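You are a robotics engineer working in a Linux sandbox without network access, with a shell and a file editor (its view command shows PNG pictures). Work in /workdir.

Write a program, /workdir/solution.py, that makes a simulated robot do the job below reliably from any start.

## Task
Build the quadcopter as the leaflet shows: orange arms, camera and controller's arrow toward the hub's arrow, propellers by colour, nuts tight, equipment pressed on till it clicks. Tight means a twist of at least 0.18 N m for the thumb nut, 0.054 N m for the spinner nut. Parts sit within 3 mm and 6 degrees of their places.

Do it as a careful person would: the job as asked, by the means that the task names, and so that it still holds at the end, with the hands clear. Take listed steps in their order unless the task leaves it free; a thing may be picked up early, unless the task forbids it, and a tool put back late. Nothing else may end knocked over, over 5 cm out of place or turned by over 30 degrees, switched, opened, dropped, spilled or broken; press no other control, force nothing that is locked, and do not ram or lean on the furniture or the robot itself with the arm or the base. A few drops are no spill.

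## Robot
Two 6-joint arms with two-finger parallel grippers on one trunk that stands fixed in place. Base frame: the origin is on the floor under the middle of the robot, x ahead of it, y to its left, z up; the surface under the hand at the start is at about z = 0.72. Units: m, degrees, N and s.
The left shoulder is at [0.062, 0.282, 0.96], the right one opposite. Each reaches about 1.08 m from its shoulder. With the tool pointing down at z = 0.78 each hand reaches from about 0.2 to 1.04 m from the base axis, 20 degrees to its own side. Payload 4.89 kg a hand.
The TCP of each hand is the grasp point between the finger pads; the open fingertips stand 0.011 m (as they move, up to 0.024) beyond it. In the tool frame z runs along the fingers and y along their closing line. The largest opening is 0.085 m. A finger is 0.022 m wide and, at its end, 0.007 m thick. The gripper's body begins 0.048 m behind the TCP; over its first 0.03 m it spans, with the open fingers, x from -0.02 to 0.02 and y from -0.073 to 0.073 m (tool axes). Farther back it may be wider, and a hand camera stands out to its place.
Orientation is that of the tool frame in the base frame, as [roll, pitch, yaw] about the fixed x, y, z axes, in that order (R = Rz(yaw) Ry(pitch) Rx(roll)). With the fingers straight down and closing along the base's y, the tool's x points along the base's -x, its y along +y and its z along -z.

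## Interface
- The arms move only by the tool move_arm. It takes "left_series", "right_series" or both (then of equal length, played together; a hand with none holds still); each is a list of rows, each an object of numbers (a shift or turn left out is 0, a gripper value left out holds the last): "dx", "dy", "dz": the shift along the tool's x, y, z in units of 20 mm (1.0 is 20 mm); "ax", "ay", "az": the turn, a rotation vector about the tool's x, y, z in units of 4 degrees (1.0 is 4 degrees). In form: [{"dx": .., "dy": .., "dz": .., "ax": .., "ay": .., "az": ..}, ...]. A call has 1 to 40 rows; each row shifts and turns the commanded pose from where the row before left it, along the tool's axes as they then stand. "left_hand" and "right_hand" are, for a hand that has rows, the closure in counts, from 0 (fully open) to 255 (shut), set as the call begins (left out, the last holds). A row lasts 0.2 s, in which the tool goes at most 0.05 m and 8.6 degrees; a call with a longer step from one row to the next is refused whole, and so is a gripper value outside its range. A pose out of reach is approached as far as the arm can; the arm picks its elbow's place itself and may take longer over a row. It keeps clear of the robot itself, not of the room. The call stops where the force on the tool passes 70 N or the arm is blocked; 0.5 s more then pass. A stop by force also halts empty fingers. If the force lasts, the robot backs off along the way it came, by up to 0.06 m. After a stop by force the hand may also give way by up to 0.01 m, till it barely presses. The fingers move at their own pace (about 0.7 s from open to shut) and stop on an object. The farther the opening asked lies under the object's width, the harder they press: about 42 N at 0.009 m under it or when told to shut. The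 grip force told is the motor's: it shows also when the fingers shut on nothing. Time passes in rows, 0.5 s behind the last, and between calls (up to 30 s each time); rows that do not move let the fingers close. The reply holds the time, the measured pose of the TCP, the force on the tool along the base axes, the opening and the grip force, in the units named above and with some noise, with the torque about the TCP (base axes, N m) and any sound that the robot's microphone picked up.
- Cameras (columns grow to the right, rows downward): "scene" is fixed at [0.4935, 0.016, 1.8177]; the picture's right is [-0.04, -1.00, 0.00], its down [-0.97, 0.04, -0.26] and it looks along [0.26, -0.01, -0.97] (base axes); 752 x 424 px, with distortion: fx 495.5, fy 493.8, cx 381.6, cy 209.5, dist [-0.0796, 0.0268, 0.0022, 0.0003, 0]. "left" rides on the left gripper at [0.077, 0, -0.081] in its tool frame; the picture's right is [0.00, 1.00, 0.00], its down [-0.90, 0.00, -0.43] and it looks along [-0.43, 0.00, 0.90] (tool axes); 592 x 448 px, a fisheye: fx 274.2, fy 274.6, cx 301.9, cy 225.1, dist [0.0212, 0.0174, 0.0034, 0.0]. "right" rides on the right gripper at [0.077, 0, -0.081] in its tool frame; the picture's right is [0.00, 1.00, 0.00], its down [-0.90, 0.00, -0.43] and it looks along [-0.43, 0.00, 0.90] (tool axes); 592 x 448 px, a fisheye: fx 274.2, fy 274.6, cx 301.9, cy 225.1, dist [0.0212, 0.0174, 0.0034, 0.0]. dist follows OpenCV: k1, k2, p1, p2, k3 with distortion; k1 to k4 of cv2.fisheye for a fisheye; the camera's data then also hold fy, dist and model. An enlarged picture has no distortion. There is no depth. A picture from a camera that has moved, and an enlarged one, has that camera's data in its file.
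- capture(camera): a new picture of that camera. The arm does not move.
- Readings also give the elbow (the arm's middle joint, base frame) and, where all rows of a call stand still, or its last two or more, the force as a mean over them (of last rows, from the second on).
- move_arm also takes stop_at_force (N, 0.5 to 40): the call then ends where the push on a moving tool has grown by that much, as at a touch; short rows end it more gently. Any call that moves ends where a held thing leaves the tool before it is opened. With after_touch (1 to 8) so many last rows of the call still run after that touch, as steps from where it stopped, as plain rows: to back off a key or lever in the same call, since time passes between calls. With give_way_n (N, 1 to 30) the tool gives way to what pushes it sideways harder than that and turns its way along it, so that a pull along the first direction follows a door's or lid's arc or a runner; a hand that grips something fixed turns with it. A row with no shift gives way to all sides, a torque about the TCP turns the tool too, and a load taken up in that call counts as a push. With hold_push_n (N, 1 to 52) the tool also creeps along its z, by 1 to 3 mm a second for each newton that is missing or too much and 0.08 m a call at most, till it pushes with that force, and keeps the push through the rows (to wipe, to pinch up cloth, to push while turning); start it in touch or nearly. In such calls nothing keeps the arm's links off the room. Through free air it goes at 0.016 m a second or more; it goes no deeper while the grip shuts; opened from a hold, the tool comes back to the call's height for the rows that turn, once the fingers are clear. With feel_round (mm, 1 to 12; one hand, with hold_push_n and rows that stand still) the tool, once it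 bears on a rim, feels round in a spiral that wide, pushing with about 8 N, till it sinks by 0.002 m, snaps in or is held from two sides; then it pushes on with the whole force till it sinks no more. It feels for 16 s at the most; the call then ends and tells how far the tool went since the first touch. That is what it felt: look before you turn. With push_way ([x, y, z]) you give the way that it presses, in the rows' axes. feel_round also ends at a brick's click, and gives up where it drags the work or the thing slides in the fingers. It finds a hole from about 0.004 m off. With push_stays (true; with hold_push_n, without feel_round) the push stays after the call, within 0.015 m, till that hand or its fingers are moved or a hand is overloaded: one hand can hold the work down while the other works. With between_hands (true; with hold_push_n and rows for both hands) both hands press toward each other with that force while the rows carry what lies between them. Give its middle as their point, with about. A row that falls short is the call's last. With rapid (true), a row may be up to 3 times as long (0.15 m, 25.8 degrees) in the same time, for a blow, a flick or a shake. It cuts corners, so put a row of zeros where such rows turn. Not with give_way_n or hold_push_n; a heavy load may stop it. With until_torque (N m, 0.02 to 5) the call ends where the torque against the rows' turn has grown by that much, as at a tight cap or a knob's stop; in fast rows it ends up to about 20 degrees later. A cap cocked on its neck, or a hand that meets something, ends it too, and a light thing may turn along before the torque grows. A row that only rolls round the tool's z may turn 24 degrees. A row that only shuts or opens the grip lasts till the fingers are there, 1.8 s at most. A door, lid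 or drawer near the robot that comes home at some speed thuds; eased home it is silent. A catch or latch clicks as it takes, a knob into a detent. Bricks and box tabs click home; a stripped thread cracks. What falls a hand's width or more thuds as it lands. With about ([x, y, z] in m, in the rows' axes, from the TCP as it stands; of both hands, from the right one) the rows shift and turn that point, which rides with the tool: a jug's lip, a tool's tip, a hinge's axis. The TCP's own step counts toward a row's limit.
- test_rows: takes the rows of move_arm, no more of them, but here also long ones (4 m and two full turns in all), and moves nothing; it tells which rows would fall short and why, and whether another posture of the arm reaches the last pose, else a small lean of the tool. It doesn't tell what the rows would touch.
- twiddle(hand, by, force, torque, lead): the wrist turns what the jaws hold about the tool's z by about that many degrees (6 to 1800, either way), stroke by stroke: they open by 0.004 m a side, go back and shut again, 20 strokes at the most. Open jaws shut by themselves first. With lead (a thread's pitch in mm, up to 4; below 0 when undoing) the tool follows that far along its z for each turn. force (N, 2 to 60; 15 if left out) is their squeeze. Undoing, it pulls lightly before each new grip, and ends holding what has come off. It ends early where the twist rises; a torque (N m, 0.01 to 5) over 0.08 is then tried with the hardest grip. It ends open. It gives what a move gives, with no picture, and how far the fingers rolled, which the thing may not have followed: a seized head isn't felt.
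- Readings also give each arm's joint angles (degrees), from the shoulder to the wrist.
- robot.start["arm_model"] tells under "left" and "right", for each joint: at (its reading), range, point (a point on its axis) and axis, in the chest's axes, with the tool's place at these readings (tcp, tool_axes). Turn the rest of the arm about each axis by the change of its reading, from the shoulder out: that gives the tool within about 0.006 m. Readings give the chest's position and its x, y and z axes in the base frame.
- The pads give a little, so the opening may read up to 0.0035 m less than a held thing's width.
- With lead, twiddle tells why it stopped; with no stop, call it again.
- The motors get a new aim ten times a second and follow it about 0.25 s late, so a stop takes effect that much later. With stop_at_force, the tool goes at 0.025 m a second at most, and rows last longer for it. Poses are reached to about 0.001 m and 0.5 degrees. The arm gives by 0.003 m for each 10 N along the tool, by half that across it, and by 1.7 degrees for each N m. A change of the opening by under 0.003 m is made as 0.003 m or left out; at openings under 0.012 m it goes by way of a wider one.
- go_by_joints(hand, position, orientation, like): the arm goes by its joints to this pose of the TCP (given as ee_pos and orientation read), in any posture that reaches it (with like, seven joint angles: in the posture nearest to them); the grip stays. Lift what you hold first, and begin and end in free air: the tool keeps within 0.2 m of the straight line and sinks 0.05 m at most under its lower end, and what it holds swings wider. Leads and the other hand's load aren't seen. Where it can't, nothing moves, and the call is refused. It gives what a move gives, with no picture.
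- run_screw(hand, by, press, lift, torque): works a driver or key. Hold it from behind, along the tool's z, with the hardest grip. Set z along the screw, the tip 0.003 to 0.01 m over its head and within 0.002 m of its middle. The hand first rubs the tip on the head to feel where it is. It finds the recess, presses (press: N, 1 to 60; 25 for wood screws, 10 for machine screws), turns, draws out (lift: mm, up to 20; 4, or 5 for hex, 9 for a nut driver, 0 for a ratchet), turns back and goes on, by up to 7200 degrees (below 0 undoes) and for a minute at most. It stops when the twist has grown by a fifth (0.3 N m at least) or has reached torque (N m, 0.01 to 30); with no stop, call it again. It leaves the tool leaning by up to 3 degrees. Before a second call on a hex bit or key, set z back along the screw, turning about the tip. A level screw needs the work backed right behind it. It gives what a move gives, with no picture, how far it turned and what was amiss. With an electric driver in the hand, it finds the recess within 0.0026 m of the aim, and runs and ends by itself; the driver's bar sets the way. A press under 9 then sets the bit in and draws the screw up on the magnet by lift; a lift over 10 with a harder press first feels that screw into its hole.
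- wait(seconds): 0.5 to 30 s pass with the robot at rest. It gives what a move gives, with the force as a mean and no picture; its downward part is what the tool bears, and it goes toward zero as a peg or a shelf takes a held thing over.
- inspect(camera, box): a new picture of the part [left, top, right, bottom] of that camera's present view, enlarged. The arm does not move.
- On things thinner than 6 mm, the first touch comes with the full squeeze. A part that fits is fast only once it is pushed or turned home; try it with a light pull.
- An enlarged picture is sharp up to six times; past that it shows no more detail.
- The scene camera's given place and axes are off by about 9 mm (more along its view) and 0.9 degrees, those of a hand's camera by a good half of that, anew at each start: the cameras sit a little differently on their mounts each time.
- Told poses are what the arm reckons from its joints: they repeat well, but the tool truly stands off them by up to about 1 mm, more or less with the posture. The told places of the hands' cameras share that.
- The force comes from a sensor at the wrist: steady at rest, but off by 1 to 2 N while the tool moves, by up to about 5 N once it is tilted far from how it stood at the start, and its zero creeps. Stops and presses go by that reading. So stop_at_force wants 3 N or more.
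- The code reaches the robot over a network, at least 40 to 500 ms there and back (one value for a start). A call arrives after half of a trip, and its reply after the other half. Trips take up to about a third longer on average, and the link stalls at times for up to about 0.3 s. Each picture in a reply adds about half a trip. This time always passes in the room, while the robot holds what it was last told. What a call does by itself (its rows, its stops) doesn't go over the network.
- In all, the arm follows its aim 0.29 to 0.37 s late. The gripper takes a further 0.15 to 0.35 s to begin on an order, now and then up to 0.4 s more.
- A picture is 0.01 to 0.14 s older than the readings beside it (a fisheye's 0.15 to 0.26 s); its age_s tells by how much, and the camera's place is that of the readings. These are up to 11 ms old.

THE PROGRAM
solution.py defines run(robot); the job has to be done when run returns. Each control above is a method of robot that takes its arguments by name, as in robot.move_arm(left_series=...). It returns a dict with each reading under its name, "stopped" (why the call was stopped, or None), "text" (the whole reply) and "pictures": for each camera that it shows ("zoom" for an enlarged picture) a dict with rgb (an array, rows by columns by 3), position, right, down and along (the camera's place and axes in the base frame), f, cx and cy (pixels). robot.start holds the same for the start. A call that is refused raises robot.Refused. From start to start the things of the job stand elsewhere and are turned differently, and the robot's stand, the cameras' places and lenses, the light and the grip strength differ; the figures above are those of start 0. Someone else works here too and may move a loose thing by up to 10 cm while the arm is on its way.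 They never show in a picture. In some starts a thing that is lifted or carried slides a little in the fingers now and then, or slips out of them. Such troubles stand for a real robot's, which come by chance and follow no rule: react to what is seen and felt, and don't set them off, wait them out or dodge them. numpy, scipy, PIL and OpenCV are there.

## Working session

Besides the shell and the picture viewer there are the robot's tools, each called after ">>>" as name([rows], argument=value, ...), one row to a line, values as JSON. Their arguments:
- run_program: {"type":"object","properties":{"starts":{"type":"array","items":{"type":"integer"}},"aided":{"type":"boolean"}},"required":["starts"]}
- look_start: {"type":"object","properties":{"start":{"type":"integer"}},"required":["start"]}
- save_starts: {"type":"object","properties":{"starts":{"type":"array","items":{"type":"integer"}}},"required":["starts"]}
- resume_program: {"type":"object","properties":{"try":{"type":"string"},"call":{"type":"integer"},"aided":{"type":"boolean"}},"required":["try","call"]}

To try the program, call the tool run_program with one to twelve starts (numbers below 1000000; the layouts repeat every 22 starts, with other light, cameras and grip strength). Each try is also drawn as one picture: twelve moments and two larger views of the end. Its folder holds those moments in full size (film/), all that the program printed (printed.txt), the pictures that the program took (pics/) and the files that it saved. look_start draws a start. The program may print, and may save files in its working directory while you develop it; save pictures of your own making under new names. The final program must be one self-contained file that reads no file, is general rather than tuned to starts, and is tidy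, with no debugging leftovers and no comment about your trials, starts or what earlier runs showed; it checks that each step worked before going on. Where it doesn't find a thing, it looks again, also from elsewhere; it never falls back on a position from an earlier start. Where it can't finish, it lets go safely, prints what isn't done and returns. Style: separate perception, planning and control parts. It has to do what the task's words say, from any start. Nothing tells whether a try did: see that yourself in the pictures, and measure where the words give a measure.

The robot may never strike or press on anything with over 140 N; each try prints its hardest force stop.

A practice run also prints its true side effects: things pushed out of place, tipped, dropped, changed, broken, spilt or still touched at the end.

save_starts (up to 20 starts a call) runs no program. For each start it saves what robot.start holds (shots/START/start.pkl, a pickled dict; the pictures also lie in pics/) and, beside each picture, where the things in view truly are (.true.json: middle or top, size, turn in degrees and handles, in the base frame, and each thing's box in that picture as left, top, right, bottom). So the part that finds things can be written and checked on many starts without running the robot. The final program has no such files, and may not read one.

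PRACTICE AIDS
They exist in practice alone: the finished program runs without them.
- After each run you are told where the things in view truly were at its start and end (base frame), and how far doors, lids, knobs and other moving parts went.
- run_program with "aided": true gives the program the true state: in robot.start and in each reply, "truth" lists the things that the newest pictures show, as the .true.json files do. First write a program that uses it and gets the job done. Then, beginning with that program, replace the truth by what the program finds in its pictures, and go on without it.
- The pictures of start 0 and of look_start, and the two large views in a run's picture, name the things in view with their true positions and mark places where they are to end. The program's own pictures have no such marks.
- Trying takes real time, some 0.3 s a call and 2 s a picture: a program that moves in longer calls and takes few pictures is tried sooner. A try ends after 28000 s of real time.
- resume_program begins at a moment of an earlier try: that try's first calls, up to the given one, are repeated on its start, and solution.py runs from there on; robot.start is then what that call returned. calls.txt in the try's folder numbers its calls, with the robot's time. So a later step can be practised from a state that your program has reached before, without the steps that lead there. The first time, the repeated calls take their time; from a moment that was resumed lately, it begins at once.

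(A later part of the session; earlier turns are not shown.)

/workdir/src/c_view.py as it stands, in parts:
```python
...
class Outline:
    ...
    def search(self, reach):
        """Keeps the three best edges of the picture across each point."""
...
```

```bash
cd /workdir; grep -n "SETBACK" runs/022_start4/log.txt; n=$(grep -n "spinner nut slipped" runs/022_start4/log.txt | head -1 | cut -d: -f1); sed -n "$((n-22)),$((n+16))p" runs/022_start4/log.txt | cut -c1-200
```

```text
14:  59  158 SETBACK the hub slipped out of the fingers True
174: 364  985 SETBACK the canopy slipped out of the fingers True
216: 476 1244 SETBACK the left hand did not get where it should False
322: 651 1763 SETBACK the spinner nut slipped out of the fingers True
382: 771 2324 SETBACK no spinner nut is to be seen True
389: 798 2366 SETBACK the spinner nut is not where it was seen True
396: 827 2414 SETBACK the spinner nut is not where it was seen True
402: 852 2452 SETBACK no spinner nut is to be seen True
409: 878 2497 SETBACK the spinner nut is not where it was seen True
416: 907 2548 SETBACK the spinner nut is not where it was seen True
423: 936 2599 SETBACK the spinner nut is not where it was seen True
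430: 965 2648 SETBACK the spinner nut is not where it was seen True
437: 994 2697 SETBACK the spinner nut is not where it was seen True
443:1019 2736 SETBACK no spinner nut is to be seen True
 620 1543    shut 17.9 F [0.4 0.9 -0.1]
 621 1543    sight_grip spinnernut #173 q0.44 [0.5 -0.1 -0.1] [0.4 0.3 -2.1] tr -
 624 1549    held #174 q0.58 [0.0 -0.1 0.0] [-0.0 -0.4 -12.0] tr - 
 624 1549    sight_anchors orangearm #175 q0.68 [0.4 0.1 0.0] [0.0 0.0 -0.1] tr [0.2 -0.7 1.3] y-0 t0/0
 626 1552    held #176 q0.50 [0.0 -0.0 0.0] [-0.1 -0.0 -13.0] tr - 
 626 1552    sight_anchors orangearm #177 q0.62 [-0.3 -0.4 -0.2] [0.0 -0.0 0.0] tr [-0.2 -1.1 1.1] y-0 t0/0
 628 1556    lower from [0.7 -0.5 12.6] to [0.2 0.2 4.1] touch F [1.3 1.5 -0.1]
 629 1607    twiddle 2 720 [-0.9 0.0 -0.4] F [1.4 0.7 -0.3] open 28.1
 631 1660    twiddle 2 720 [-1.2 0.4 -1.0] F [0.9 0.5 -0.5] open 28.1
 633 1712    twiddle 2 720 [-1.7 0.6 -1.1] F [1.4 0.5 -0.8] open 28.1
 635 1726    STOPPED twiddle the twist at the wrist rose to the torque asked for
 635 1726    twiddle 2 1 [-0.1 -0.1 0.0] F [1.6 0.3 -0.5] open 27.6
 639 1732    sight_anchors orangearm #178 q0.61 [-0.6 0.2 -0.0] [0.0 0.0 0.2] tr [-0.8 -0.8 1.1] y-0 t0/0
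 639 1732    sits spinnernut #179 q0.55 [-0.1 -0.2 -0.0] [0.0 -0.0 -2.9] tr -
 639 1732 DONE 16 h-1 a1 a0 a0 a-1 d0
 639 1732 STEP 17 spinner nut cpu 180
 643 1741    identify spinner nut #180 q0.50 at [893.9 -328.8 729.0] moved [-2.4 1.5 -0.0] tr - cpu1
 643 1741   TAKE spinner nut right [2.1 0.0 11.2] lean 30/60 skew 0 open 34 to [510.0 -150.0 720.0] t0
 645 1750    reach_for spinnernut #181 q0.45 [0.4 -0.7 -0.0] [-0.0 -0.0 0.5] tr -
 648 1757    shut 17.9 F [0.8 0.9 0.1]
 649 1757    sight_grip spinnernut #182 q0.49 [-0.6 0.1 0.1] [-0.0 -0.1 -0.3] tr -
 651 1763    STOPPED move_arm stopped in row 21 (right hand): the held thing left the tool; the commanded pose is now the measured one
 651 1763 SETBACK the spinner nut slipped out of the fingers True
 651 1763 STEP 17 spinner nut cpu 185
 652 1765     move_arm ['heard: thud']
 653 1768     move_arm ['heard: thud, thud']
 676 1800    follow build #183 q0.52 [-1.8 -0.3 0.1] [-0.0 0.0 -0.0] 
 676 1800    follow build #184 q0.52 [0.0 -0.1 0.1] [-0.0 -0.0 -0.0] 
 676 1800    locate spinner nut #185 q0.11 at [337.5 -40.6 732.1] tr - cpu4
 676 1800    stock True missing ['spinner nut'] cpu9
 680 1816    identify spinner nut #187 q0.41 at [803.3 -421.7 729.0] moved [-1.9 3.4 -0.0] tr - cpu1
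 680 1816   TAKE spinner nut right [2.1 0.0 11.2] lean 30/60 skew 0 open 34 to [510.0 -150.0 720.0] t0
 682 1825    reach_for spinnernut #188 q0.45 [-0.0 -0.1 -0.0] [0.0 0.0 0.3] tr -
 685 1831    shut 17.9 F [0.8 1.2 0.3]
 686 1831    sight_grip spinnernut #189 q0.52 [0.2 -0.4 0.1] [0.0 0.0 0.6] tr -
 689 1840    held #190 q0.45 [-0.0 -0.0 -0.1] [0.1 -0.0 1.0] tr - 
 692 1846    lower from [-0.1 -0.1 10.3] to [-0.2 -0.1 -0.2] touch F [-0.4 2.2 0.8]
 698 1859    identify spinner nut #191 q0.40 at [509.7 -149.7 720.0] moved [-0.3 0.3 0.0] tr - cpu2
 698 1859   TAKE spinner nut left [0.0 0.0 2.0] lean 0/0 skew 0 open 34 to [594.2 -28.8 782.6] t0
```

```bash
cd /workdir && for s in 3 4 14 16 17 19; do echo == $s; grep -B3 "SETBACK" runs/022_start$s/log.txt | grep -v "^--" | cut -c1-170 | head -28; done | grep -v "spinner nut is not where\|no spinner\|stock\|locate spinner\|identify spinner" | head -120
```

```text
== 3
  79  230    shut 17.9 F [-0.3 0.0 0.0]
  80  230    sight_grip orangearm #10 q0.75 [0.3 -0.5 0.2] [0.1 0.5 0.0] tr [0.7 -1.1 0.1] y-0 t11/11
  82  235    STOPPED move_arm stopped in row 9 (right hand): the held thing left the tool; the commanded pose is now the measured one
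  82  235 SETBACK the orange arm slipped out of the fingers True
 220  583    shut 47.9 F [0.0 -0.4 0.7]
 221  583    sight_grip topdeck #56 q0.70 [-0.4 -0.2 -0.8] [0.1 -0.6 -0.2] tr [-0.8 0.1 -1.1] y-0 t5/5
 222  586    STOPPED move_arm stopped in row 5 (left hand): the held thing left the tool; the commanded pose is now the measured one
 222  586 SETBACK the left hand did not get where it should True
 222  586 STEP 5 top deck cpu 88
 223  588 SETBACK the top deck slipped out of the fingers True
 371 1106 STEP 9 controller cpu 134
 371 1106   TAKE controller right [0.0 0.0 4.5] lean 0/0 skew 0 open 44 to [468.8 25.8 753.5] t0
 373 1113    reach_for controller #98 q0.00 [0.0 -3.3 0.0] [0.0 0.0 0.0] tr [69.3 9.0 0.5] y3 t0/0
 373 1113 SETBACK the controller is not where it was seen False
 373 1113 STEP 9 controller cpu 135
 377 1122    identify controller #99 q0.00 at [881.5 -381.2 720.0] moved [3.2 -15.5 -0.0] tr [72.5 -3.2 0.5] y-50 t0/0 cpu5
 377 1122    locate controller #100 q0.00 at [930.0 -366.5 777.2] tr [121.0 14.0 43.2] y155 t160/0 cpu2
 377 1122 SETBACK the controller is not where it was seen True
 480 1350    sight_grip mast #126 q0.50 [-0.0 0.0 0.3] [0.2 0.1 0.0] tr [0.0 -0.3 -0.2] y0 t83/83
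 483 1359    held #127 q0.53 [0.1 -0.0 -0.0] [-0.0 -0.2 -0.0] tr [0.1 0.2 -0.1] y0 t0/0 
 486 1366    lower from [-0.1 0.2 10.2] to [-0.1 0.2 0.4] touch F [-0.5 -2.1 0.9]
 488 1370 SETBACK the right hand did not get where it should False
== 4
  56  153    shut 5.7 F [0.2 0.8 1.3]
  57  153    sight_grip hub #5 q0.64 [-0.0 0.2 0.5] [0.2 0.0 -0.1] tr [0.0 0.3 1.1] y0 t0/0
  59  158    STOPPED move_arm stopped in row 8 (left hand): the held thing left the tool; the commanded pose is now the measured one
  59  158 SETBACK the hub slipped out of the fingers True
 361  981    shut 43.9 F [0.9 0.4 0.2]
 362  981    sight_grip canopy #97 q0.56 [0.0 -0.6 0.2] [0.2 -0.0 -0.2] tr [0.4 0.0 0.3] y-1 t0/0
 364  985    STOPPED move_arm stopped in row 6 (right hand): the held thing left the tool; the commanded pose is now the measured one
 364  985 SETBACK the canopy slipped out of the fingers True
 468 1225    sight_grip mast #120 q0.38 [-0.0 0.1 0.3] [-0.3 0.2 0.2] tr [0.0 0.1 -0.2] y0 t83/83
 471 1235    held #121 q0.50 [0.8 0.1 0.2] [0.1 0.4 3.5] tr [0.2 -0.1 0.4] y0 t1/1 
 474 1241    lower from [0.4 0.2 10.2] to [-0.5 0.1 0.5] touch F [-1.2 -0.9 3.2]
 476 1244 SETBACK the left hand did not get where it should False
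 648 1757    shut 17.9 F [0.8 0.9 0.1]
 649 1757    sight_grip spinnernut #182 q0.49 [-0.6 0.1 0.1] [-0.0 -0.1 -0.3] tr -
 651 1763    STOPPED move_arm stopped in row 21 (right hand): the held thing left the tool; the commanded pose is now the measured one
 651 1763 SETBACK the spinner nut slipped out of the fingers True
 771 2324    sits spinnernut #212 q0.55 [0.0 -0.0 0.0] [0.0 -0.0 -0.1] tr -
 771 2324 DONE 18 h-1 a1 a0 a-1 a0 d1
 771 2324 STEP 19 spinner nut cpu 211
== 14
 652 2117   TAKE spinner nut right [3.0 -0.0 5.5] lean 0/0 skew 0 open 34 to [624.6 150.6 729.0] t90
 654 2129    reach_for spinnernut #194 q0.46 [0.1 0.0 0.0] [-0.0 -0.0 0.1] tr -
 657 2137    shut 0.0 F [0.2 -0.5 0.2]
 659 2142 SETBACK the fingers did not close on the spinner nut as they should False
 659 2142 STEP 18 spinner nut cpu 161
== 16
 635 1859    shut 18.0 F [1.4 -1.1 1.4]
 636 1859    sight_grip spinnernut #190 q0.50 [-0.0 -0.0 -0.1] [0.1 0.0 -0.0] tr -
 638 1864    STOPPED move_arm stopped in row 13 (right hand): the held thing left the tool; the commanded pose is now the measured one
 638 1864 SETBACK the spinner nut slipped out of the fingers True
== 17
 579 1613    shut 17.5 F [0.2 0.3 0.0]
 580 1613    sight_grip spinnernut #173 q0.34 [-0.4 -0.1 -0.1] [-0.3 -0.1 -1.2] tr -
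 582 1619    STOPPED move_arm stopped in row 11 (left hand): the held thing left the tool; the commanded pose is now the measured one
 582 1619 SETBACK the spinner nut slipped out of the fingers True
== 19
   0    0 STEP 0 hub cpu 1
  34   72    mount 5 [4.0 2.7 12.7] [0.1 -1.0 -0.3] q0.04 tr [71.0 -23.9 0.9] y1 t0/0
  34   72 SETBACK the left camera does not show the hub as it should True
 136  351    shut 17.9 F [-1.0 0.1 0.1]
 137  351    sight_grip blackarm #20 q0.62 [-0.1 -0.1 0.2] [0.2 0.1 -0.3] tr [-0.7 -0.6 -0.4] y-1 t0/0
 138  354    STOPPED move_arm stopped in row 6 (left hand): the held thing left the tool; the commanded pose is now the measured one
 138  354 SETBACK the black arm slipped out of the fingers True
 482 1319    shut 31.6 F [-0.1 1.4 0.3]
 483 1319    sight_grip mast #117 q0.37 [0.1 -0.2 0.3] [-0.1 0.1 0.4] tr [-1.4 -0.5 -1.1] y0 t83/83
 484 1321    STOPPED move_arm stopped in row 6 (left hand): the held thing left the tool; the commanded pose is now the measured one
 484 1321 SETBACK the mast slipped out of the fingers True
 749 2239    shut 17.9 F [0.0 0.3 0.2]
 750 2239    sight_grip spinnernut #198 q0.50 [-0.0 -0.0 0.0] [0.1 -0.2 0.5] tr -
 752 2245    STOPPED move_arm stopped in row 13 (right hand): the held thing left the tool; the commanded pose is now the measured one
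 752 2245 SETBACK the spinner nut slipped out of the fingers True
```

```bash
cd /workdir && cat > dev/sl.py <<'EOF'
import glob,re,sys,collections
rows=[]
for f in sorted(glob.glob('/workdir/runs/0*_start*/log.txt')):
    run=f.split('/')[3]
    if int(run[:3])<int(sys.argv[1]): continue
    cur=None
    for l in open(f):
        if 'TAKE' in l: cur=dict(run=run,line=l[10:].strip(),t=None,out='',shut=None); rows.append(cur)
        elif cur and ' shut ' in l and cur['t'] is None: cur['t']=int(l.split()[1]); cur['shut']=l.split()[3]
        elif cur and 'held thing left' in l and cur['t']: cur['out']+='SLIP+%ds %s '%(int(l.split()[1])-cur['t'],re.search(r'row \d+',l).group())
        elif cur and 'SLID' in l and 'slid' not in cur['out']: cur['out']+='slid '
        elif cur and 'did not close' in l: cur['out']+='MISS '
pat=sys.argv[2]
for r in rows:
    if re.search(pat,r['line']+r['out']): print(r['run'],r['line'][5:],r['shut'],r['out'])
c=collections.Counter(); s=collections.Counter()
for r in rows:
    k=' '.join(r['line'].split('[')[0].split()[1:-1])+(' stage' if float(r['line'].split('[')[2].split(']')[0].split()[2])<745 and 'arm' not in r['line'] and 'hub' not in r['line'] else ''); c[k]+=1; s[k]+='SLIP' in r['out']
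print({k:(s[k],c[k]) for k in c})
EOF
python3 dev/sl.py 20 'spinner.*t(0|90)' | grep -v "lean 0/0 skew 0 open 34 to \[[-0-9. ]* 78" | cut -c1-400
```

```text
020_start12 spinner nut right [6.6 -0.0 4.2] lean 15/15 skew 0 open 34 to [590.0 210.0 720.0] t0 16.7 
020_start12 spinner nut right [2.1 0.0 11.2] lean 30/60 skew 0 open 34 to [590.0 -210.0 720.0] t0 18.1 
020_start12 spinner nut right [3.0 -0.0 5.5] lean 0/0 skew 0 open 34 to [584.7 200.8 729.0] t90 18.1 
020_start12 spinner nut left [2.1 0.0 11.2] lean 30/60 skew 0 open 34 to [590.0 210.0 720.0] t0 17.5 
020_start13 spinner nut right [3.0 -0.0 5.5] lean 0/0 skew 0 open 34 to [604.7 40.8 729.0] t90 17.9 
020_start13 spinner nut left [2.1 0.0 11.2] lean 30/60 skew 0 open 34 to [480.0 50.0 720.0] t0 None 
020_start13 spinner nut left [2.1 0.0 11.2] lean 30/60 skew 0 open 34 to [480.0 50.0 720.0] t0 17.6 
020_start13 spinner nut right [2.1 0.0 11.2] lean 30/60 skew 0 open 34 to [480.0 -370.0 720.0] t0 17.9 
020_start13 spinner nut right [2.1 0.0 11.2] lean 30/60 skew 0 open 34 to [480.0 -370.0 720.0] t0 17.9 
020_start15 spinner nut right [2.1 0.0 11.2] lean 30/60 skew 0 open 34 to [690.0 -180.0 720.0] t0 18.0 
020_start15 spinner nut right [1.0 0.3 5.5] lean 15/15 skew 0 open 34 to [554.7 210.8 729.0] t90 17.6 
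020_start15 spinner nut left [2.1 0.0 11.2] lean 30/60 skew 0 open 34 to [560.0 220.0 720.0] t0 18.0 
020_start15 spinner nut right [1.0 -0.3 5.5] lean 4/15 skew 0 open 34 to [554.7 229.2 729.0] t90 18.0 
020_start15 spinner nut left [3.0 -0.0 5.5] lean 0/0 skew 0 open 34 to [684.7 -170.8 729.0] t90 18.0 
020_start15 spinner nut right [2.1 0.0 11.2] lean 30/60 skew 0 open 34 to [690.0 -180.0 720.0] t0 18.0 
020_start5 spinner nut left [2.1 0.0 11.2] lean 30/60 skew 0 open 34 to [610.0 170.0 720.0] t0 18.0 
020_start5 spinner nut right [3.9 -0.0 6.5] lean 15/15 skew 0 open 34 to [604.7 160.8 729.0] t90 18.0 
020_start5 spinner nut left [2.1 0.0 11.2] lean 30/60 skew 0 open 34 to [610.0 170.0 720.0] t0 None 
020_start5 spinner nut left [2.1 0.0 11.2] lean 30/60 skew 0 open 34 to [610.0 170.0 720.0] t0 17.6 
020_start5 spinner nut right [3.0 -0.0 5.5] lean 0/0 skew 0 open 34 to [604.7 160.8 729.0] t90 18.0 
020_start5 spinner nut left [2.1 0.0 11.2] lean 30/60 skew 0 open 34 to [610.0 170.0 720.0] t0 17.6 
020_start5 spinner nut right [6.6 -0.0 4.2] lean 15/15 skew 0 open 34 to [610.0 -250.0 720.0] t0 17.3 
021_start0 spinner nut right [2.1 0.0 11.2] lean 30/60 skew 0 open 34 to [520.0 -340.0 720.0] t0 18.0 
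021_start0 spinner nut right [-0.4 -3.8 10.9] lean 45/15 skew 0 open 38 to [514.6 -349.4 729.0] t90 21.6 
021_start0 spinner nut right [3.0 -0.0 5.5] lean 0/0 skew 0 open 34 to [634.6 50.6 729.0] t90 17.6 
021_start0 spinner nut left [2.1 0.0 11.2] lean 30/60 skew 0 open 34 to [640.0 60.0 720.0] t0 17.6 
021_start1 spinner nut right [2.1 0.0 11.2] lean 30/60 skew 0 open 34 to [590.0 -150.0 720.0] t0 18.2 
021_start1 spinner nut right [3.0 -0.0 5.5] lean 0/0 skew 0 open 34 to [584.6 260.6 729.0] t90 18.2 
021_start1 spinner nut left [2.1 0.0 11.2] lean 30/60 skew 0 open 34 to [590.0 270.0 720.0] t0 17.5 
021_start1 spinner nut right [3.0 -0.0 5.5] lean 0/0 skew 0 open 34 to [584.6 260.6 729.0] t90 18.2 
021_start1 spinner nut left [2.1 0.0 11.2] lean 30/60 skew 0 open 34 to [590.0 270.0 720.0] t0 17.5 
021_start13 spinner nut right [3.0 -0.0 5.5] lean 0/0 skew 0 open 34 to [604.6 30.6 729.0] t90 17.9 
021_start13 spinner nut left [2.1 0.0 11.2] lean 30/60 skew 0 open 34 to [610.0 40.0 720.0] t0 17.9 
021_start13 spinner nut right [2.1 0.0 11.2] lean 30/60 skew 0 open 34 to [490.0 -360.0 720.0] t0 17.9 
021_start13 spinner nut right [2.1 0.0 11.2] lean 30/60 skew 0 open 34 to [490.0 -360.0 720.0] t0 17.9 
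021_start18 spinner nut right [3.0 -0.0 5.5] lean 0/0 skew 0 open 34 to [564.6 60.6 729.0] t90 18.0 
021_start18 spinner nut left [2.1 0.0 11.2] lean 30/60 skew 0 open 34 to [570.0 70.0 720.0] t0 17.7 
021_start18 spinner nut right [3.0 -0.0 5.5] lean 0/0 skew 0 open 34 to [564.6 60.6 729.0] t90 18.0 
021_start18 spinner nut left [2.1 0.0 11.2] lean 30/60 skew 0 open 34 to [570.0 70.0 720.0] t0 17.7 
021_start18 spinner nut right [3.0 -0.0 5.5] lean 0/0 skew 0 open 34 to [564.6 60.6 729.0] t90 18.0 
021_start18 spinner nut left [2.1 0.0 11.2] lean 30/60 skew 0 open 34 to [570.0 70.0 720.0] t0 17.7 
021_start8 spinner nut right [3.0 -0.0 5.5] lean 0/0 skew 0 open 34 to [714.6 140.6 729.0] t90 18.0 
021_start8 spinner nut left [2.1 0.0 11.2] lean 30/60 skew 0 open 34 to [600.0 220.0 720.0] t0 17.6 
021_start8 spinner nut right [1.0 0.3 5.5] lean 15/15 skew 0 open 34 to [714.6 140.6 729.0] t90 17.6 
021_start8 spinner nut left [2.1 0.0 11.2] lean 30/60 skew 0 open 34 to [600.0 220.0 720.0] t0 17.6 
021_start8 spinner nut right [2.1 0.0 11.2] lean 30/60 skew 0 open 34 to [720.0 -150.0 720.0] t0 18.0 
021_start9 spinner nut right [3.0 -0.0 5.5] lean 0/0 skew 0 open 34 to [604.6 30.6 729.0] t90 17.8 
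021_start9 spinner nut left [2.1 0.0 11.2] lean 30/60 skew 0 open 34 to [610.0 40.0 720.0] t0 17.5 
021_start9 spinner nut right [2.1 0.0 11.2] lean 30/60 skew 0 open 34 to [500.0 -360.0 720.0] t0 17.8 
021_start9 spinner nut right [2.1 0.0 11.2] lean 30/60 skew 0 open 34 to [500.0 -360.0 720.0] t0 17.8 
021_start9 spinner nut right [1.0 0.3 5.5] lean 15/15 skew 0 open 34 to [614.6 30.6 729.0] t90 17.5 
021_start9 spinner nut left [2.1 0.0 11.2] lean 30/60 skew 0 open 34 to [620.0 40.0 720.0] t0 17.5 
022_start14 spinner nut right [2.1 0.0 11.2] lean 30/60 skew 0 open 34 to [420.0 -200.0 720.0] t0 18.0 
022_start14 spinner nut right [3.0 -0.0 5.5] lean 0/0 skew 0 open 34 to [624.6 150.6 729.0] t90 0.0 MISS 
022_start14 spinner nut right [1.6 0.9 10.9] lean 30/0 skew 0 open 38 to [494.6 190.6 729.0] t90 22.0 
022_start14 spinner nut left [2.1 0.0 11.2] lean 30/60 skew 0 open 34 to [630.0 160.0 720.0] t0 17.6 
022_start16 spinner nut right [3.0 -0.0 5.5] lean 0/0 skew 0 open 34 to [544.6 160.6 729.0] t90 18.0 
022_start16 spinner nut left [2.1 0.0 11.2] lean 30/60 skew 0 open 34 to [550.0 170.0 720.0] t0 18.0 
022_start16 spinner nut right [2.1 0.0 11.2] lean 30/60 skew 0 open 34 to [550.0 -250.0 720.0] t0 18.0 SLIP+5s row 13 
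022_start16 spinner nut right [2.1 0.0 11.2] lean 30/60 skew 0 open 34 to [550.0 -250.0 720.0] t0 17.6 
022_start16 spinner nut right [6.6 -0.0 4.2] lean 15/15 skew 0 open 34 to [550.0 -250.0 720.0] t0 17.6 
022_start17 spinner nut right [3.0 -0.0 5.5] lean 0/0 skew 0 open 34 to [534.6 -260.6 729.0] t90 17.9 
022_start17 spinner nut right [3.0 0.0 5.5] lean 0/0 skew 0 open 34 to [544.6 159.4 729.0] t90 17.5 slid 
022_start17 spinner nut left [3.0 -0.0 5.5] lean 0/0 skew 0 open 34 to [544.6 140.6 729.0] t90 17.5 SLIP+6s row 11 
022_start17 spinner nut right [2.1 0.0 11.2] lean 30/60 skew 0 open 34 to [540.0 -270.0 720.0] t0 17.5 
022_start17 spinner nut right [3.0 -0.0 5.5] lean 0/0 skew 0 open 34 to [544.6 140.6 729.0] t90 17.9 
022_start17 spinner nut left [2.1 0.0 11.2] lean 30/60 skew 0 open 34 to [550.0 150.0 720.0] t0 17.5 
022_start17 spinner nut right [2.9 -0.0 6.3] lean 15/15 skew 0 open 34 to [534.6 -260.6 729.0] t90 17.9 
022_start17 spinner nut right [2.1 0.0 11.2] lean 30/60 skew 0 open 34 to [540.0 -270.0 720.0] t0 17.9 
022_start19 spinner nut right [2.1 0.0 11.2] lean 30/60 skew 0 open 34 to [510.0 -190.0 720.0] t0 17.9 
022_start19 spinner nut right [2.1 0.0 11.2] lean 30/60 skew 0 open 34 to [510.0 -190.0 720.0] t0 17.9 SLIP+6s row 13 
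022_start19 spinner nut right [1.8 -0.0 10.9] lean 0/0 skew 0 open 38 to [714.6 29.4 729.0] t90 22.4 
022_start19 spinner nut right [2.1 0.0 11.2] lean 30/60 skew 0 open 34 to [510.0 -190.0 720.0] t0 17.9 
022_start19 spinner nut right [2.1 0.0 11.2] lean 30/60 skew 0 open 34 to [510.0 -190.0 720.0] t0 17.9 
022_start3 spinner nut right [2.1 0.0 11.2] lean 30/60 skew 0 open 34 to [470.0 -230.0 720.0] t0 17.9 
022_start3 spinner nut right [1.7 0.5 10.9] lean 15/15 skew 0 open 38 to [464.6 180.6 729.0] t90 22.1 
022_start3 spinner nut left [2.1 0.0 11.2] lean 30/60 skew 0 open 34 to [470.0 190.0 720.0] t0 17.6 
022_start4 spinner nut right [2.1 0.0 11.2] lean 30/60 skew 0 open 34 to [510.0 -150.0 720.0] t0 17.9 
022_start4 spinner nut right [2.1 0.0 11.2] lean 30/60 skew 0 open 34 to [510.0 -150.0 720.0] t0 17.9 SLIP+6s row 21 
022_start4 spinner nut right [2.1 0.0 11.2] lean 30/60 skew 0 open 34 to [510.0 -150.0 720.0] t0 17.9 
022_start4 spinner nut right [2.1 0.0 11.2] lean 30/60 skew 0 open 34 to [510.0 -150.0 720.0] t0 17.9 
{'black arm': (2, 46), 'hub': (4, 23), 'orange arm': (2, 40), 'top deck': (1, 20), 'top deck stage': (0, 3), 'thumb nut': (2, 23), 'camera stage': (1, 9), 'camera': (0, 16), 'battery': (0, 17), 'controller stage': (1, 5), 'controller': (0, 17), 'canopy': (0, 16), 'mast stage': (1, 23), 'mast': (0, 16), 'green propeller': (0, 33), 'white propeller': (1, 34), 'spinner nut': (0, 64), 'spinner nut sta
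```

```bash
cd /workdir && ls runs/022_start4 runs/022_start4/film; sed -n 648,656p runs/022_start4/calls.txt | cut -c1-300; for s in 16 17 19; do n=$(grep -n "spinner nut slipped" runs/022_start$s/log.txt | head -1 | cut -d: -f1); echo == $s; sed -n "$((n-7)),$((n+8))p" runs/022_start$s/log.txt | grep "identify\|TAKE\|heard\|locate"| cut -c1-170; done
```

```text
runs/022_start4:
calls.txt
dump
film
film.png
keep
log.txt
pics
printed.txt
solution.py

runs/022_start4/film:
00_0s.png
01_66s.png
02_141s.png
03_235s.png
04_369s.png
05_516s.png
06_911s.png
07_1192s.png
08_1467s.png
09_1844s.png
10_2251s.png
11_2736s.png
648 1756.6 s move_arm
649 1756.7 s inspect
650 1758.7 s move_arm
651 1763.3 s move_arm
652 1765.2 s move_arm
653 1768.0 s move_arm
654 1773.2 s move_arm
655 1774.9 s move_arm
656 1775.0 s capture
== 16
 630 1839    identify spinner nut #188 q0.45 at [880.9 -381.0 729.0] moved [-3.0 -0.3 -0.0] tr - cpu1
 630 1839   TAKE spinner nut right [2.1 0.0 11.2] lean 30/60 skew 0 open 34 to [550.0 -250.0 720.0] t0
 667 1911    identify spinner nut #194 q0.41 at [765.5 -320.7 729.0] moved [-3.0 -4.7 -0.0] tr - cpu1
 667 1911   TAKE spinner nut right [2.1 0.0 11.2] lean 30/60 skew 0 open 34 to [550.0 -250.0 720.0] t0
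== 17
 574 1587    identify spinner nut #171 q0.41 at [544.5 159.3 729.0] moved [-0.5 -0.3 0.0] tr - cpu1
 574 1587   TAKE spinner nut left [3.0 -0.0 5.5] lean 0/0 skew 0 open 34 to [544.6 140.6 729.0] t90
 611 1672    identify spinner nut #177 q0.41 at [529.1 170.3 729.0] moved [0.2 -0.7 0.0] tr - cpu1
 611 1672   TAKE spinner nut right [2.1 0.0 11.2] lean 30/60 skew 0 open 34 to [540.0 -270.0 720.0] t0
== 19
 744 2224    identify spinner nut #196 q0.39 at [896.8 -224.5 729.0] moved [-7.2 -1.2 -0.0] tr - cpu1
 744 2224   TAKE spinner nut right [2.1 0.0 11.2] lean 30/60 skew 0 open 34 to [510.0 -190.0 720.0] t0
 781 2298    identify spinner nut #202 q0.42 at [579.7 -133.8 729.0] moved [2.0 1.4 0.0] tr - cpu1
 781 2298   TAKE spinner nut right [1.8 -0.0 10.9] lean 0/0 skew 0 open 38 to [714.6 29.4 729.0] t90
```

View /workdir/runs/022_start4/film.png

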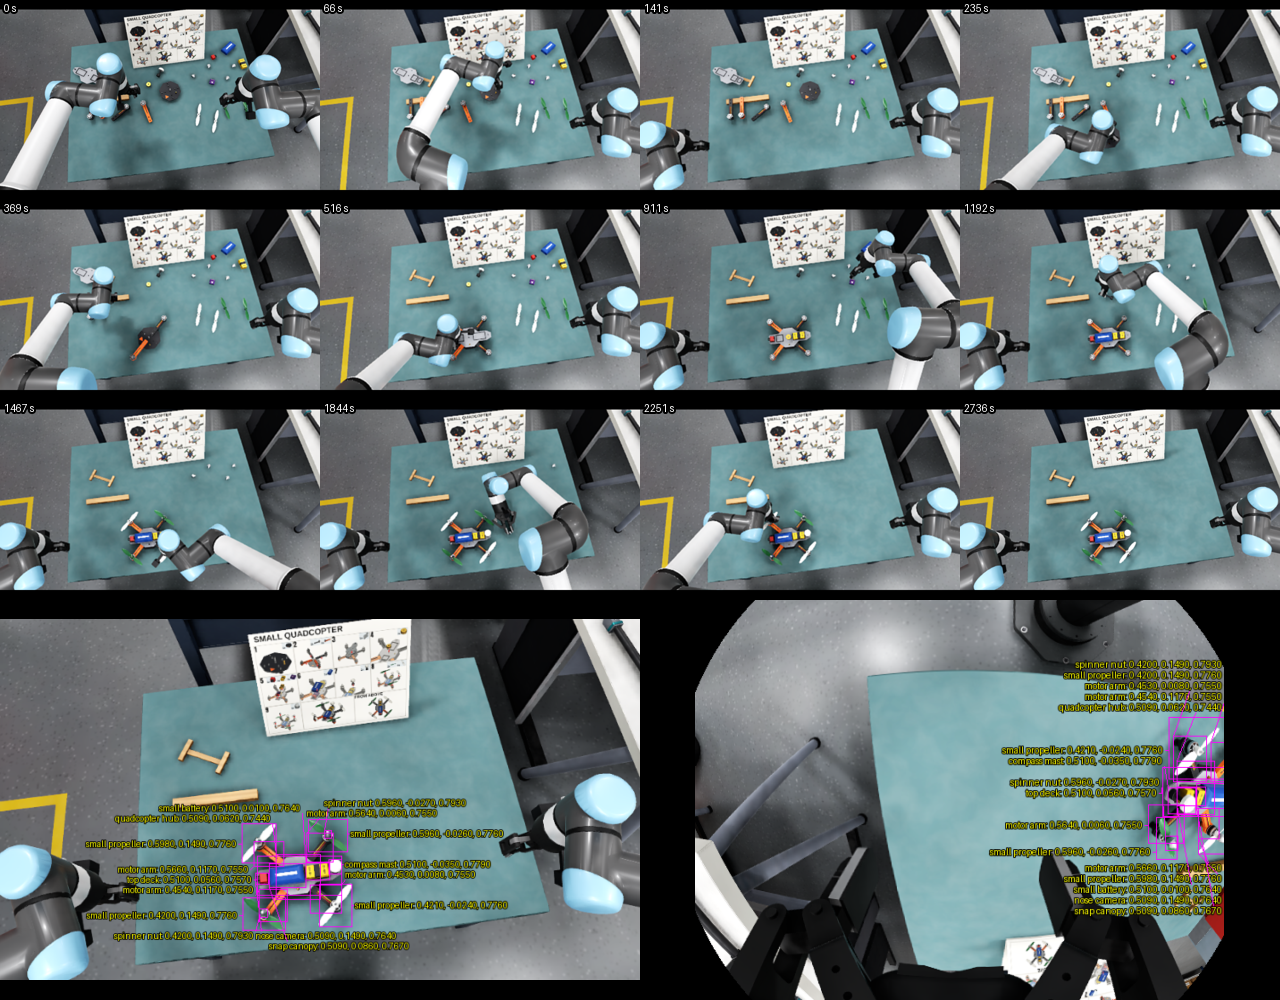

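```bash
cd /workdir && for s in 17 3; do grep "DONE" runs/022_start$s/log.txt | awk '{printf "%s:%s,%s,%s,%s,%s,%s | ",$4,$5,$6,$7,$8,$9,$10}'; echo; done; grep -A12 "TAKE mast" runs/022_start3/log.txt | head -16 | cut -c1-170; grep "TAKE mast" runs/022_start4/log.txt; sed -n 486,490p runs/022_start3/calls.txt; grep -B3 -A16 "shut 0.0" runs/022_start14/log.txt | cut -c1-170
```

```text
0:h-1,,,,, | 1:h-1,a-1,,,, | 2:h-1,a-1,a-1,,, | 3:h-1,a-1,a-1,a-1,, | 4:h-1,a-1,a-1,a-1,a-1, | 5:h-1,a-1,a-1,a-1,a-1,d-1 | 6:h-3,a-2,a-5,a-6,a-1,d-1 | 7:h-2,a-2,a-5,a-6,a-1,d0 | 8:h-2,a-2,a-5,a-6,a-1,d-1 | 9:h-2,a-2,a-5,a-6,a-1,d0 | 10:h-2,a-2,a-5,a-5,a-1,d0 | 11:h-2,a-2,a-5,a-5,a-1,d0 | 12:h-2,a-2,a-5,a-5,a-1,d0 | 13:h-2,a-2,a-5,a-5,a-1,d0 | 14:h-2,a-2,a-5,a-5,a-1,d0 | 15:h-2,a-2,a-5,a-5,a-1,d0 | 16:h-3,a-2,a-5,a-6,a-1,d-1 | 17:h-8,a-8,a-10,a-11,a-6,d-6 | 18:h-7,a-7,a-10,a-10,a-6,d-6 | 19:h-11,a-11,a-14,a-14,a-11,d-9 | 
0:h0,,,,, | 1:h0,a0,,,, | 2:h0,a0,a0,,, | 3:h0,a0,a0,a0,, | 4:h0,a0,a0,a0,a0, | 5:h0,a0,a0,a0,a0,d0 | 6:h0,a-1,a0,a0,a-1,d2 | 7:h0,a-1,a0,a0,a-1,d1 | 8:h0,a-1,a0,a0,a-2,d1 | 9:h-1,a-1,a0,a0,a-2,d1 | 10:h-1,a0,a0,a0,a-2,d1 | 11:h0,a0,a0,a0,a-2,d1 | 12:h0,a0,a0,a0,a-2,d1 | 13:h0,a0,a0,a0,a-2,d1 | 14:h0,a0,a0,a0,a-2,d1 | 15:h0,a0,a0,a0,a-2,d1 | 16:h-1,a0,a0,a-1,a-2,d1 | 17:h-1,a-1,a0,a-1,a-2,d1 | 18:h-1,a-1,a-1,a-1,a-2,d1 | 19:h-1,a0,a-1,a-1,a-2,d1 | 
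 474 1332   TAKE mast right [1.9 -0.0 43.1] lean 23/60 skew 0 open 47 to [470.0 210.0 720.0] t0
 476 1342    reach_for mast #125 q0.54 [0.3 0.4 -0.0] [-0.0 -0.0 0.0] tr [-0.1 -0.3 -0.4] y0 t83/83
 479 1350    shut 31.6 F [-0.1 0.3 -0.9]
 480 1350    sight_grip mast #126 q0.50 [-0.0 0.0 0.3] [0.2 0.1 0.0] tr [0.0 -0.3 -0.2] y0 t83/83
 483 1359    held #127 q0.53 [0.1 -0.0 -0.0] [-0.0 -0.2 -0.0] tr [0.1 0.2 -0.1] y0 t0/0 
 486 1366    lower from [-0.1 0.2 10.2] to [-0.1 0.2 0.4] touch F [-0.5 -2.1 0.9]
 488 1370 SETBACK the right hand did not get where it should False
 488 1370 STEP 11 mast cpu 169
 493 1383    identify mast #128 q0.50 at [469.6 210.2 720.0] moved [-0.4 0.2 0.0] tr [-0.4 0.2 -0.0] y0 t0/0 cpu1
 493 1383   TAKE mast right [0.0 0.0 38.0] lean 0/0 skew 0 open 47 to [470.5 -115.8 753.1] t0
 496 1395    reach_for mast #129 q0.42 [0.6 -0.4 0.0] [-0.0 0.0 -0.5] tr [0.2 -0.2 -0.0] y0 t0/0
 499 1403    shut 31.6 F [-0.4 0.4 1.3]
 500 1403    sight_grip mast #130 q0.49 [-0.3 -0.4 0.0] [-0.2 -0.2 1.0] tr [0.1 -0.7 -0.6] y0 t0/0
 503 1410    held #131 q0.53 [0.0 -0.0 -0.0] [-0.0 -0.0 0.2] tr [-0.2 -0.5 -0.4] y0 t0/0 
 503 1410    sight_anchors topdeck #132 q0.64 [1.1 -0.1 0.0] [-0.0 -0.0 -0.1] tr [0.5 -0.9 0.1] y-0 t0/0
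 505 1413    held #133 q0.51 [-0.0 -0.1 0.1] [0.2 0.0 4.4] tr [0.2 -0.6 0.0] y0 t0/0 
 442 1140   TAKE mast right [2.2 -0.0 44.2] lean 7/7 skew 0 open 47 to [727.1 17.7 730.3] t83
 462 1206   TAKE mast left [1.9 -0.0 43.1] lean 23/60 skew 0 open 47 to [440.0 -170.0 720.0] t0
 481 1256   TAKE mast right [0.0 0.0 38.0] lean 0/0 skew 0 open 47 to [509.9 -36.0 753.9] t0
486 1365.7 s move_arm
487 1367.8 s move_arm
488 1369.5 s move_arm
489 1375.6 s move_arm
490 1379.2 s move_arm
 652 2117    identify spinner nut #193 q0.49 at [875.9 -196.9 729.0] moved [-0.5 -1.0 0.0] tr - cpu2
 652 2117   TAKE spinner nut right [3.0 -0.0 5.5] lean 0/0 skew 0 open 34 to [624.6 150.6 729.0] t90
 654 2129    reach_for spinnernut #194 q0.46 [0.1 0.0 0.0] [-0.0 -0.0 0.1] tr -
 657 2137    shut 0.0 F [0.2 -0.5 0.2]
 659 2142 SETBACK the fingers did not close on the spinner nut as they should False
 659 2142 STEP 18 spinner nut cpu 161
 663 2152    identify spinner nut #195 q0.08 at [884.3 -219.2 720.0] moved [2.3 -13.3 1.9] tr - cpu1
 663 2152    locate spinner nut #196 q0.00 at [909.9 -240.2 734.4] tr - cpu2
 663 2152 SETBACK the spinner nut is not where it was seen True
 663 2152 STEP 18 spinner nut cpu 164
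 688 2198    follow build #197 q0.52 [1.8 -0.9 0.1] [-0.0 0.0 -0.7] 
 688 2198    follow build #198 q0.52 [0.0 -0.0 0.1] [0.0 0.0 0.0] 
 688 2198    stock True missing [] cpu5
 692 2212    identify spinner nut #200 q0.31 at [834.5 -336.0 720.0] moved [3.6 0.9 0.0] tr - cpu1
 692 2212   TAKE spinner nut right [0.0 0.0 2.0] lean 0/0 skew 0 open 34 to [401.9 -47.4 782.8] t0
 694 2219    reach_for spinnernut #201 q0.55 [-0.0 0.2 -0.0] [0.0 -0.0 3.0] tr -
 697 2227    shut 17.6 F [0.5 -0.5 0.8]
 698 2227    sight_grip spinnernut #202 q0.45 [-0.3 0.2 -0.2] [-0.3 -0.2 0.3] tr -
 701 2235    held #203 q0.58 [-0.1 -0.1 0.0] [0.1 -0.2 1.0] tr - 
 701 2235    sight_anchors orangearm #204 q0.65 [-1.5 0.6 0.0] [-0.0 0.0 0.4] tr [-0.4 0.2 1.0] y0 t0/0
```

```bash
cd /workdir && for r in runs/021_start* runs/022_start*; do echo -n "$r: "; grep "DONE \(5\|6\|19\|18\) " $r/log.txt | awk '{printf "%s:%s,%s,%s,%s,%s,%s | ",$4,$5,$6,$7,$8,$9,$10}'; echo; done; sed -n '/STEP 6 /,/DONE 6 /p' runs/022_start17/log.txt | cut -c1-190;  sed -n '/STEP 6 /,/DONE 6 /p' runs/022_start3/log.txt | cut -c1-190 | tail -16
```

```text
runs/021_start0: 5:h0,a0,a0,a0,a1,d0 | 6:h-4,a-1,a-1,a0,a-1,d-3 | 18:h-5,a-2,a-2,a-2,a-1,d-4 | 19:h-4,a-2,a-2,a-2,a-2,d-4 | 
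runs/021_start1: 5:h0,a0,a0,a0,a0,d0 | 6:h-3,a0,a0,a0,a0,d-1 | 18:h-3,a0,a0,a0,a1,d-1 | 19:h-3,a0,a0,a0,a0,d-1 | 
runs/021_start13: 5:h1,a1,a1,a0,a1,d1 | 6:h-3,a1,a0,a-1,a0,d-1 | 18:h-3,a1,a0,a-2,a0,d-1 | 19:h-3,a0,a0,a-2,a-1,d-1 | 
runs/021_start18: 5:h0,a0,a0,a0,a0,d0 | 6:h-5,a-2,a-2,a-2,a-2,d-3 | 18:h-5,a-3,a-3,a-2,a-2,d-4 | 19:h-5,a-3,a-3,a-2,a-2,d-4 | 
runs/021_start8: 5:h0,a0,a1,a0,a0,d0 | 6:h-3,a0,a0,a0,a0,d-2 | 18:h-3,a-1,a0,a0,a0,d-2 | 19:h-3,a-1,a0,a0,a0,d-2 | 
runs/021_start9: 5:h0,a0,a0,a1,a0,d1 | 6:h-2,a1,a1,a1,a0,d0 | 18:h-2,a1,a1,a0,a-1,d0 | 19:h-2,a1,a1,a1,a-1,d0 | 
runs/022_start14: 5:h0,a1,a0,a1,a0,d1 | 6:h-1,a-2,a0,a-1,a1,d1 | 18:h-1,a-2,a-1,a0,a1,d1 | 19:h-1,a-2,a-1,a0,a1,d0 | 
runs/022_start16: 5:h-1,a-1,a-1,a-1,a0,d0 | 6:h-1,a-1,a-1,a-2,a-1,d0 | 18:h0,a0,a0,a0,a0,d2 | 19:h0,a0,a0,a0,a0,d2 | 
runs/022_start17: 5:h-1,a-1,a-1,a-1,a-1,d-1 | 6:h-3,a-2,a-5,a-6,a-1,d-1 | 18:h-7,a-7,a-10,a-10,a-6,d-6 | 19:h-11,a-11,a-14,a-14,a-11,d-9 | 
runs/022_start19: 5:h0,a0,a0,a0,a0,d0 | 6:h-1,a-1,a0,a0,a-2,d1 | 18:h-1,a-2,a0,a0,a-2,d0 | 19:h-1,a-1,a0,a0,a-2,d0 | 
runs/022_start3: 5:h0,a0,a0,a0,a0,d0 | 6:h0,a-1,a0,a0,a-1,d2 | 18:h-1,a-1,a-1,a-1,a-2,d1 | 19:h-1,a0,a-1,a-1,a-2,d1 | 
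runs/022_start4: 5:h0,a0,a0,a0,a0,d0 | 6:h-1,a1,a0,a0,a0,d1 | 18:h-1,a1,a0,a-1,a0,d1 | 
 198  531 STEP 6 thumb nut cpu 79
 203  548    identify thumb nut #57 q0.37 at [916.6 -30.6 720.0] moved [1.3 1.1 0.0] tr [0.6 0.4 0.4] y0 t0/0 cpu1
 203  548   TAKE thumb nut right [0.5 0.1 4.1] lean 15/15 skew 0 open 42 to [540.0 150.0 720.1] t0
 205  558    reach_for thumbnut #58 q0.55 [1.1 0.1 0.0] [0.0 -0.0 -3.1] tr [1.7 0.6 0.4] y0 t0/0
 208  565    shut 24.3 F [-0.4 0.6 0.2]
 209  565    sight_grip thumbnut #59 q0.61 [-0.3 -0.3 0.1] [0.1 -0.5 0.0] tr [2.2 0.5 -0.3] y0 t1/0
 212  572    held #60 q0.60 [-0.0 0.0 -0.0] [0.1 -0.1 -2.1] tr [1.6 1.2 0.4] y0 t0/1 
 215  578    lower from [0.2 -0.6 10.6] to [-0.2 -0.2 0.3] touch F [0.7 0.4 1.9]
 221  592    identify thumb nut #61 q0.47 at [539.2 149.0 720.0] moved [-0.8 -1.0 -0.1] tr [1.2 -0.0 0.4] y0 t0/0 cpu1
 221  592   TAKE thumb nut left [0.0 0.0 5.0] lean 0/0 skew 0 open 42 to [539.2 -60.7 753.2] t0
 224  603    reach_for thumbnut #62 q0.57 [-0.5 -0.5 -0.0] [0.0 -0.0 -3.2] tr [0.7 -0.5 0.4] y0 t0/0
 227  611    shut 25.5 F [0.4 0.8 0.3]
 228  611    sight_grip thumbnut #63 q0.56 [0.4 -0.2 -0.1] [-0.3 -0.7 0.4] tr [1.0 0.1 -0.6] y0 t1/0
 231  617    held #64 q0.71 [0.0 0.0 0.1] [0.0 -0.3 -11.0] tr [0.5 -0.8 -0.3] y0 t0/1 
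 231  617    sight_anchors topdeck #65 q0.65 [0.2 -0.1 -0.0] [0.0 0.0 -0.0] tr [-0.4 -0.9 0.1] y0 t0/0
 233  620    held #66 q0.67 [-0.0 0.0 0.1] [-0.1 0.0 -1.1] tr [0.7 -0.5 -0.2] y0 t0/1 
 233  620    sight_anchors topdeck #67 q0.60 [0.0 0.3 -0.1] [0.0 0.0 -0.1] tr [-0.4 -0.6 -0.0] y0 t0/0
 235  625    lower from [0.3 -0.1 15.8] to [-0.3 -0.4 5.7] touch F [-0.1 0.5 0.8]
 236  677    twiddle 2 720 [-0.8 0.9 -0.5] F [0.3 0.7 -0.4] open 38.4
 237  679    steady ('[90.9 0.0 13.9]', 'lean 45', 'roll -0') cpu0.8
 240  688    sight_anchors topdeck #68 q0.53 [-0.4 0.5 0.6] [0.0 -0.1 -1.8] tr [0.2 0.9 0.6] y0 t0/0
 243  695    shut 47.9 F [0.8 0.0 1.7]
 245  750    twiddle 2 720 [-0.2 2.2 -1.0] F [0.0 0.5 -0.1] open 38.0
 247  817    STOPPED twiddle the twist at the wrist rose to the torque asked for
 247  817    twiddle 2 710 [0.0 1.5 -1.1] F [0.1 0.3 -0.1] open 36.5
 254  835    sight_anchors topdeck #69 q0.63 [0.2 -0.3 -0.3] [0.0 0.1 -0.3] tr [0.2 -0.4 0.3] y0 t0/0
 254  835    sits thumbnut #70 q0.66 [0.0 0.6 -0.1] [-0.0 -0.0 -3.1] tr [0.1 0.2 0.6] y0 t0/0
 254  835 DONE 6 h-3 a-2 a-5 a-6 a-1 d-1
 283  727    held #72 q0.68 [-0.0 0.0 0.1] [0.0 -0.3 6.0] tr [0.3 0.5 -0.9] y0 t0/1 
 283  727    sight_anchors topdeck #73 q0.65 [0.1 0.1 0.1] [-0.0 0.0 0.1] tr [0.8 0.6 -0.5] y-0 t0/0
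 285  730    held #74 q0.65 [-0.2 0.0 0.2] [-0.0 0.1 -0.0] tr [0.8 0.5 -0.9] y0 t0/1 
 285  730    sight_anchors topdeck #75 q0.58 [-0.2 0.4 -0.2] [-0.0 0.0 -0.0] tr [0.6 1.0 -0.7] y-0 t0/0
 287  734    lower from [-0.0 -0.5 15.5] to [-0.0 -0.6 5.7] touch F [-0.1 -0.5 0.8]
 288  789    twiddle 2 720 [0.2 0.2 -0.5] F [-0.5 -0.3 0.1] open 36.1
 289  790    steady ('[-93.9 0.0 10.2]', 'lean 58', 'roll 30') cpu0.7
 292  800    sight_anchors topdeck #76 q0.62 [-0.1 -0.3 0.8] [-0.1 0.0 -1.3] tr [0.5 -0.3 0.1] y-0 t0/0
 295  808    shut 47.9 F [-0.4 -0.6 -2.0]
 297  864    twiddle 2 720 [0.4 0.1 -0.5] F [0.1 -0.6 0.1] open 38.1
 299  920    twiddle 2 720 [0.3 -0.6 -2.3] F [-0.1 -0.5 -0.1] open 36.1
 301  939    STOPPED twiddle the twist at the wrist rose to the torque asked for
 301  939    twiddle 2 58 [0.3 -0.4 0.0] F [-0.1 -0.5 -0.1] open 36.1
 308  958    sight_anchors topdeck #77 q0.65 [0.1 0.4 -0.9] [0.0 0.0 0.2] tr [0.9 0.1 -0.7] y-1 t0/0
 308  958    sits thumbnut #78 q0.65 [-0.5 -0.7 -0.2] [-0.0 -0.0 -5.7] tr [0.3 -0.6 -0.4] y0 t0/0
 308  958 DONE 6 h0 a-1 a0 a0 a-1 d2
```

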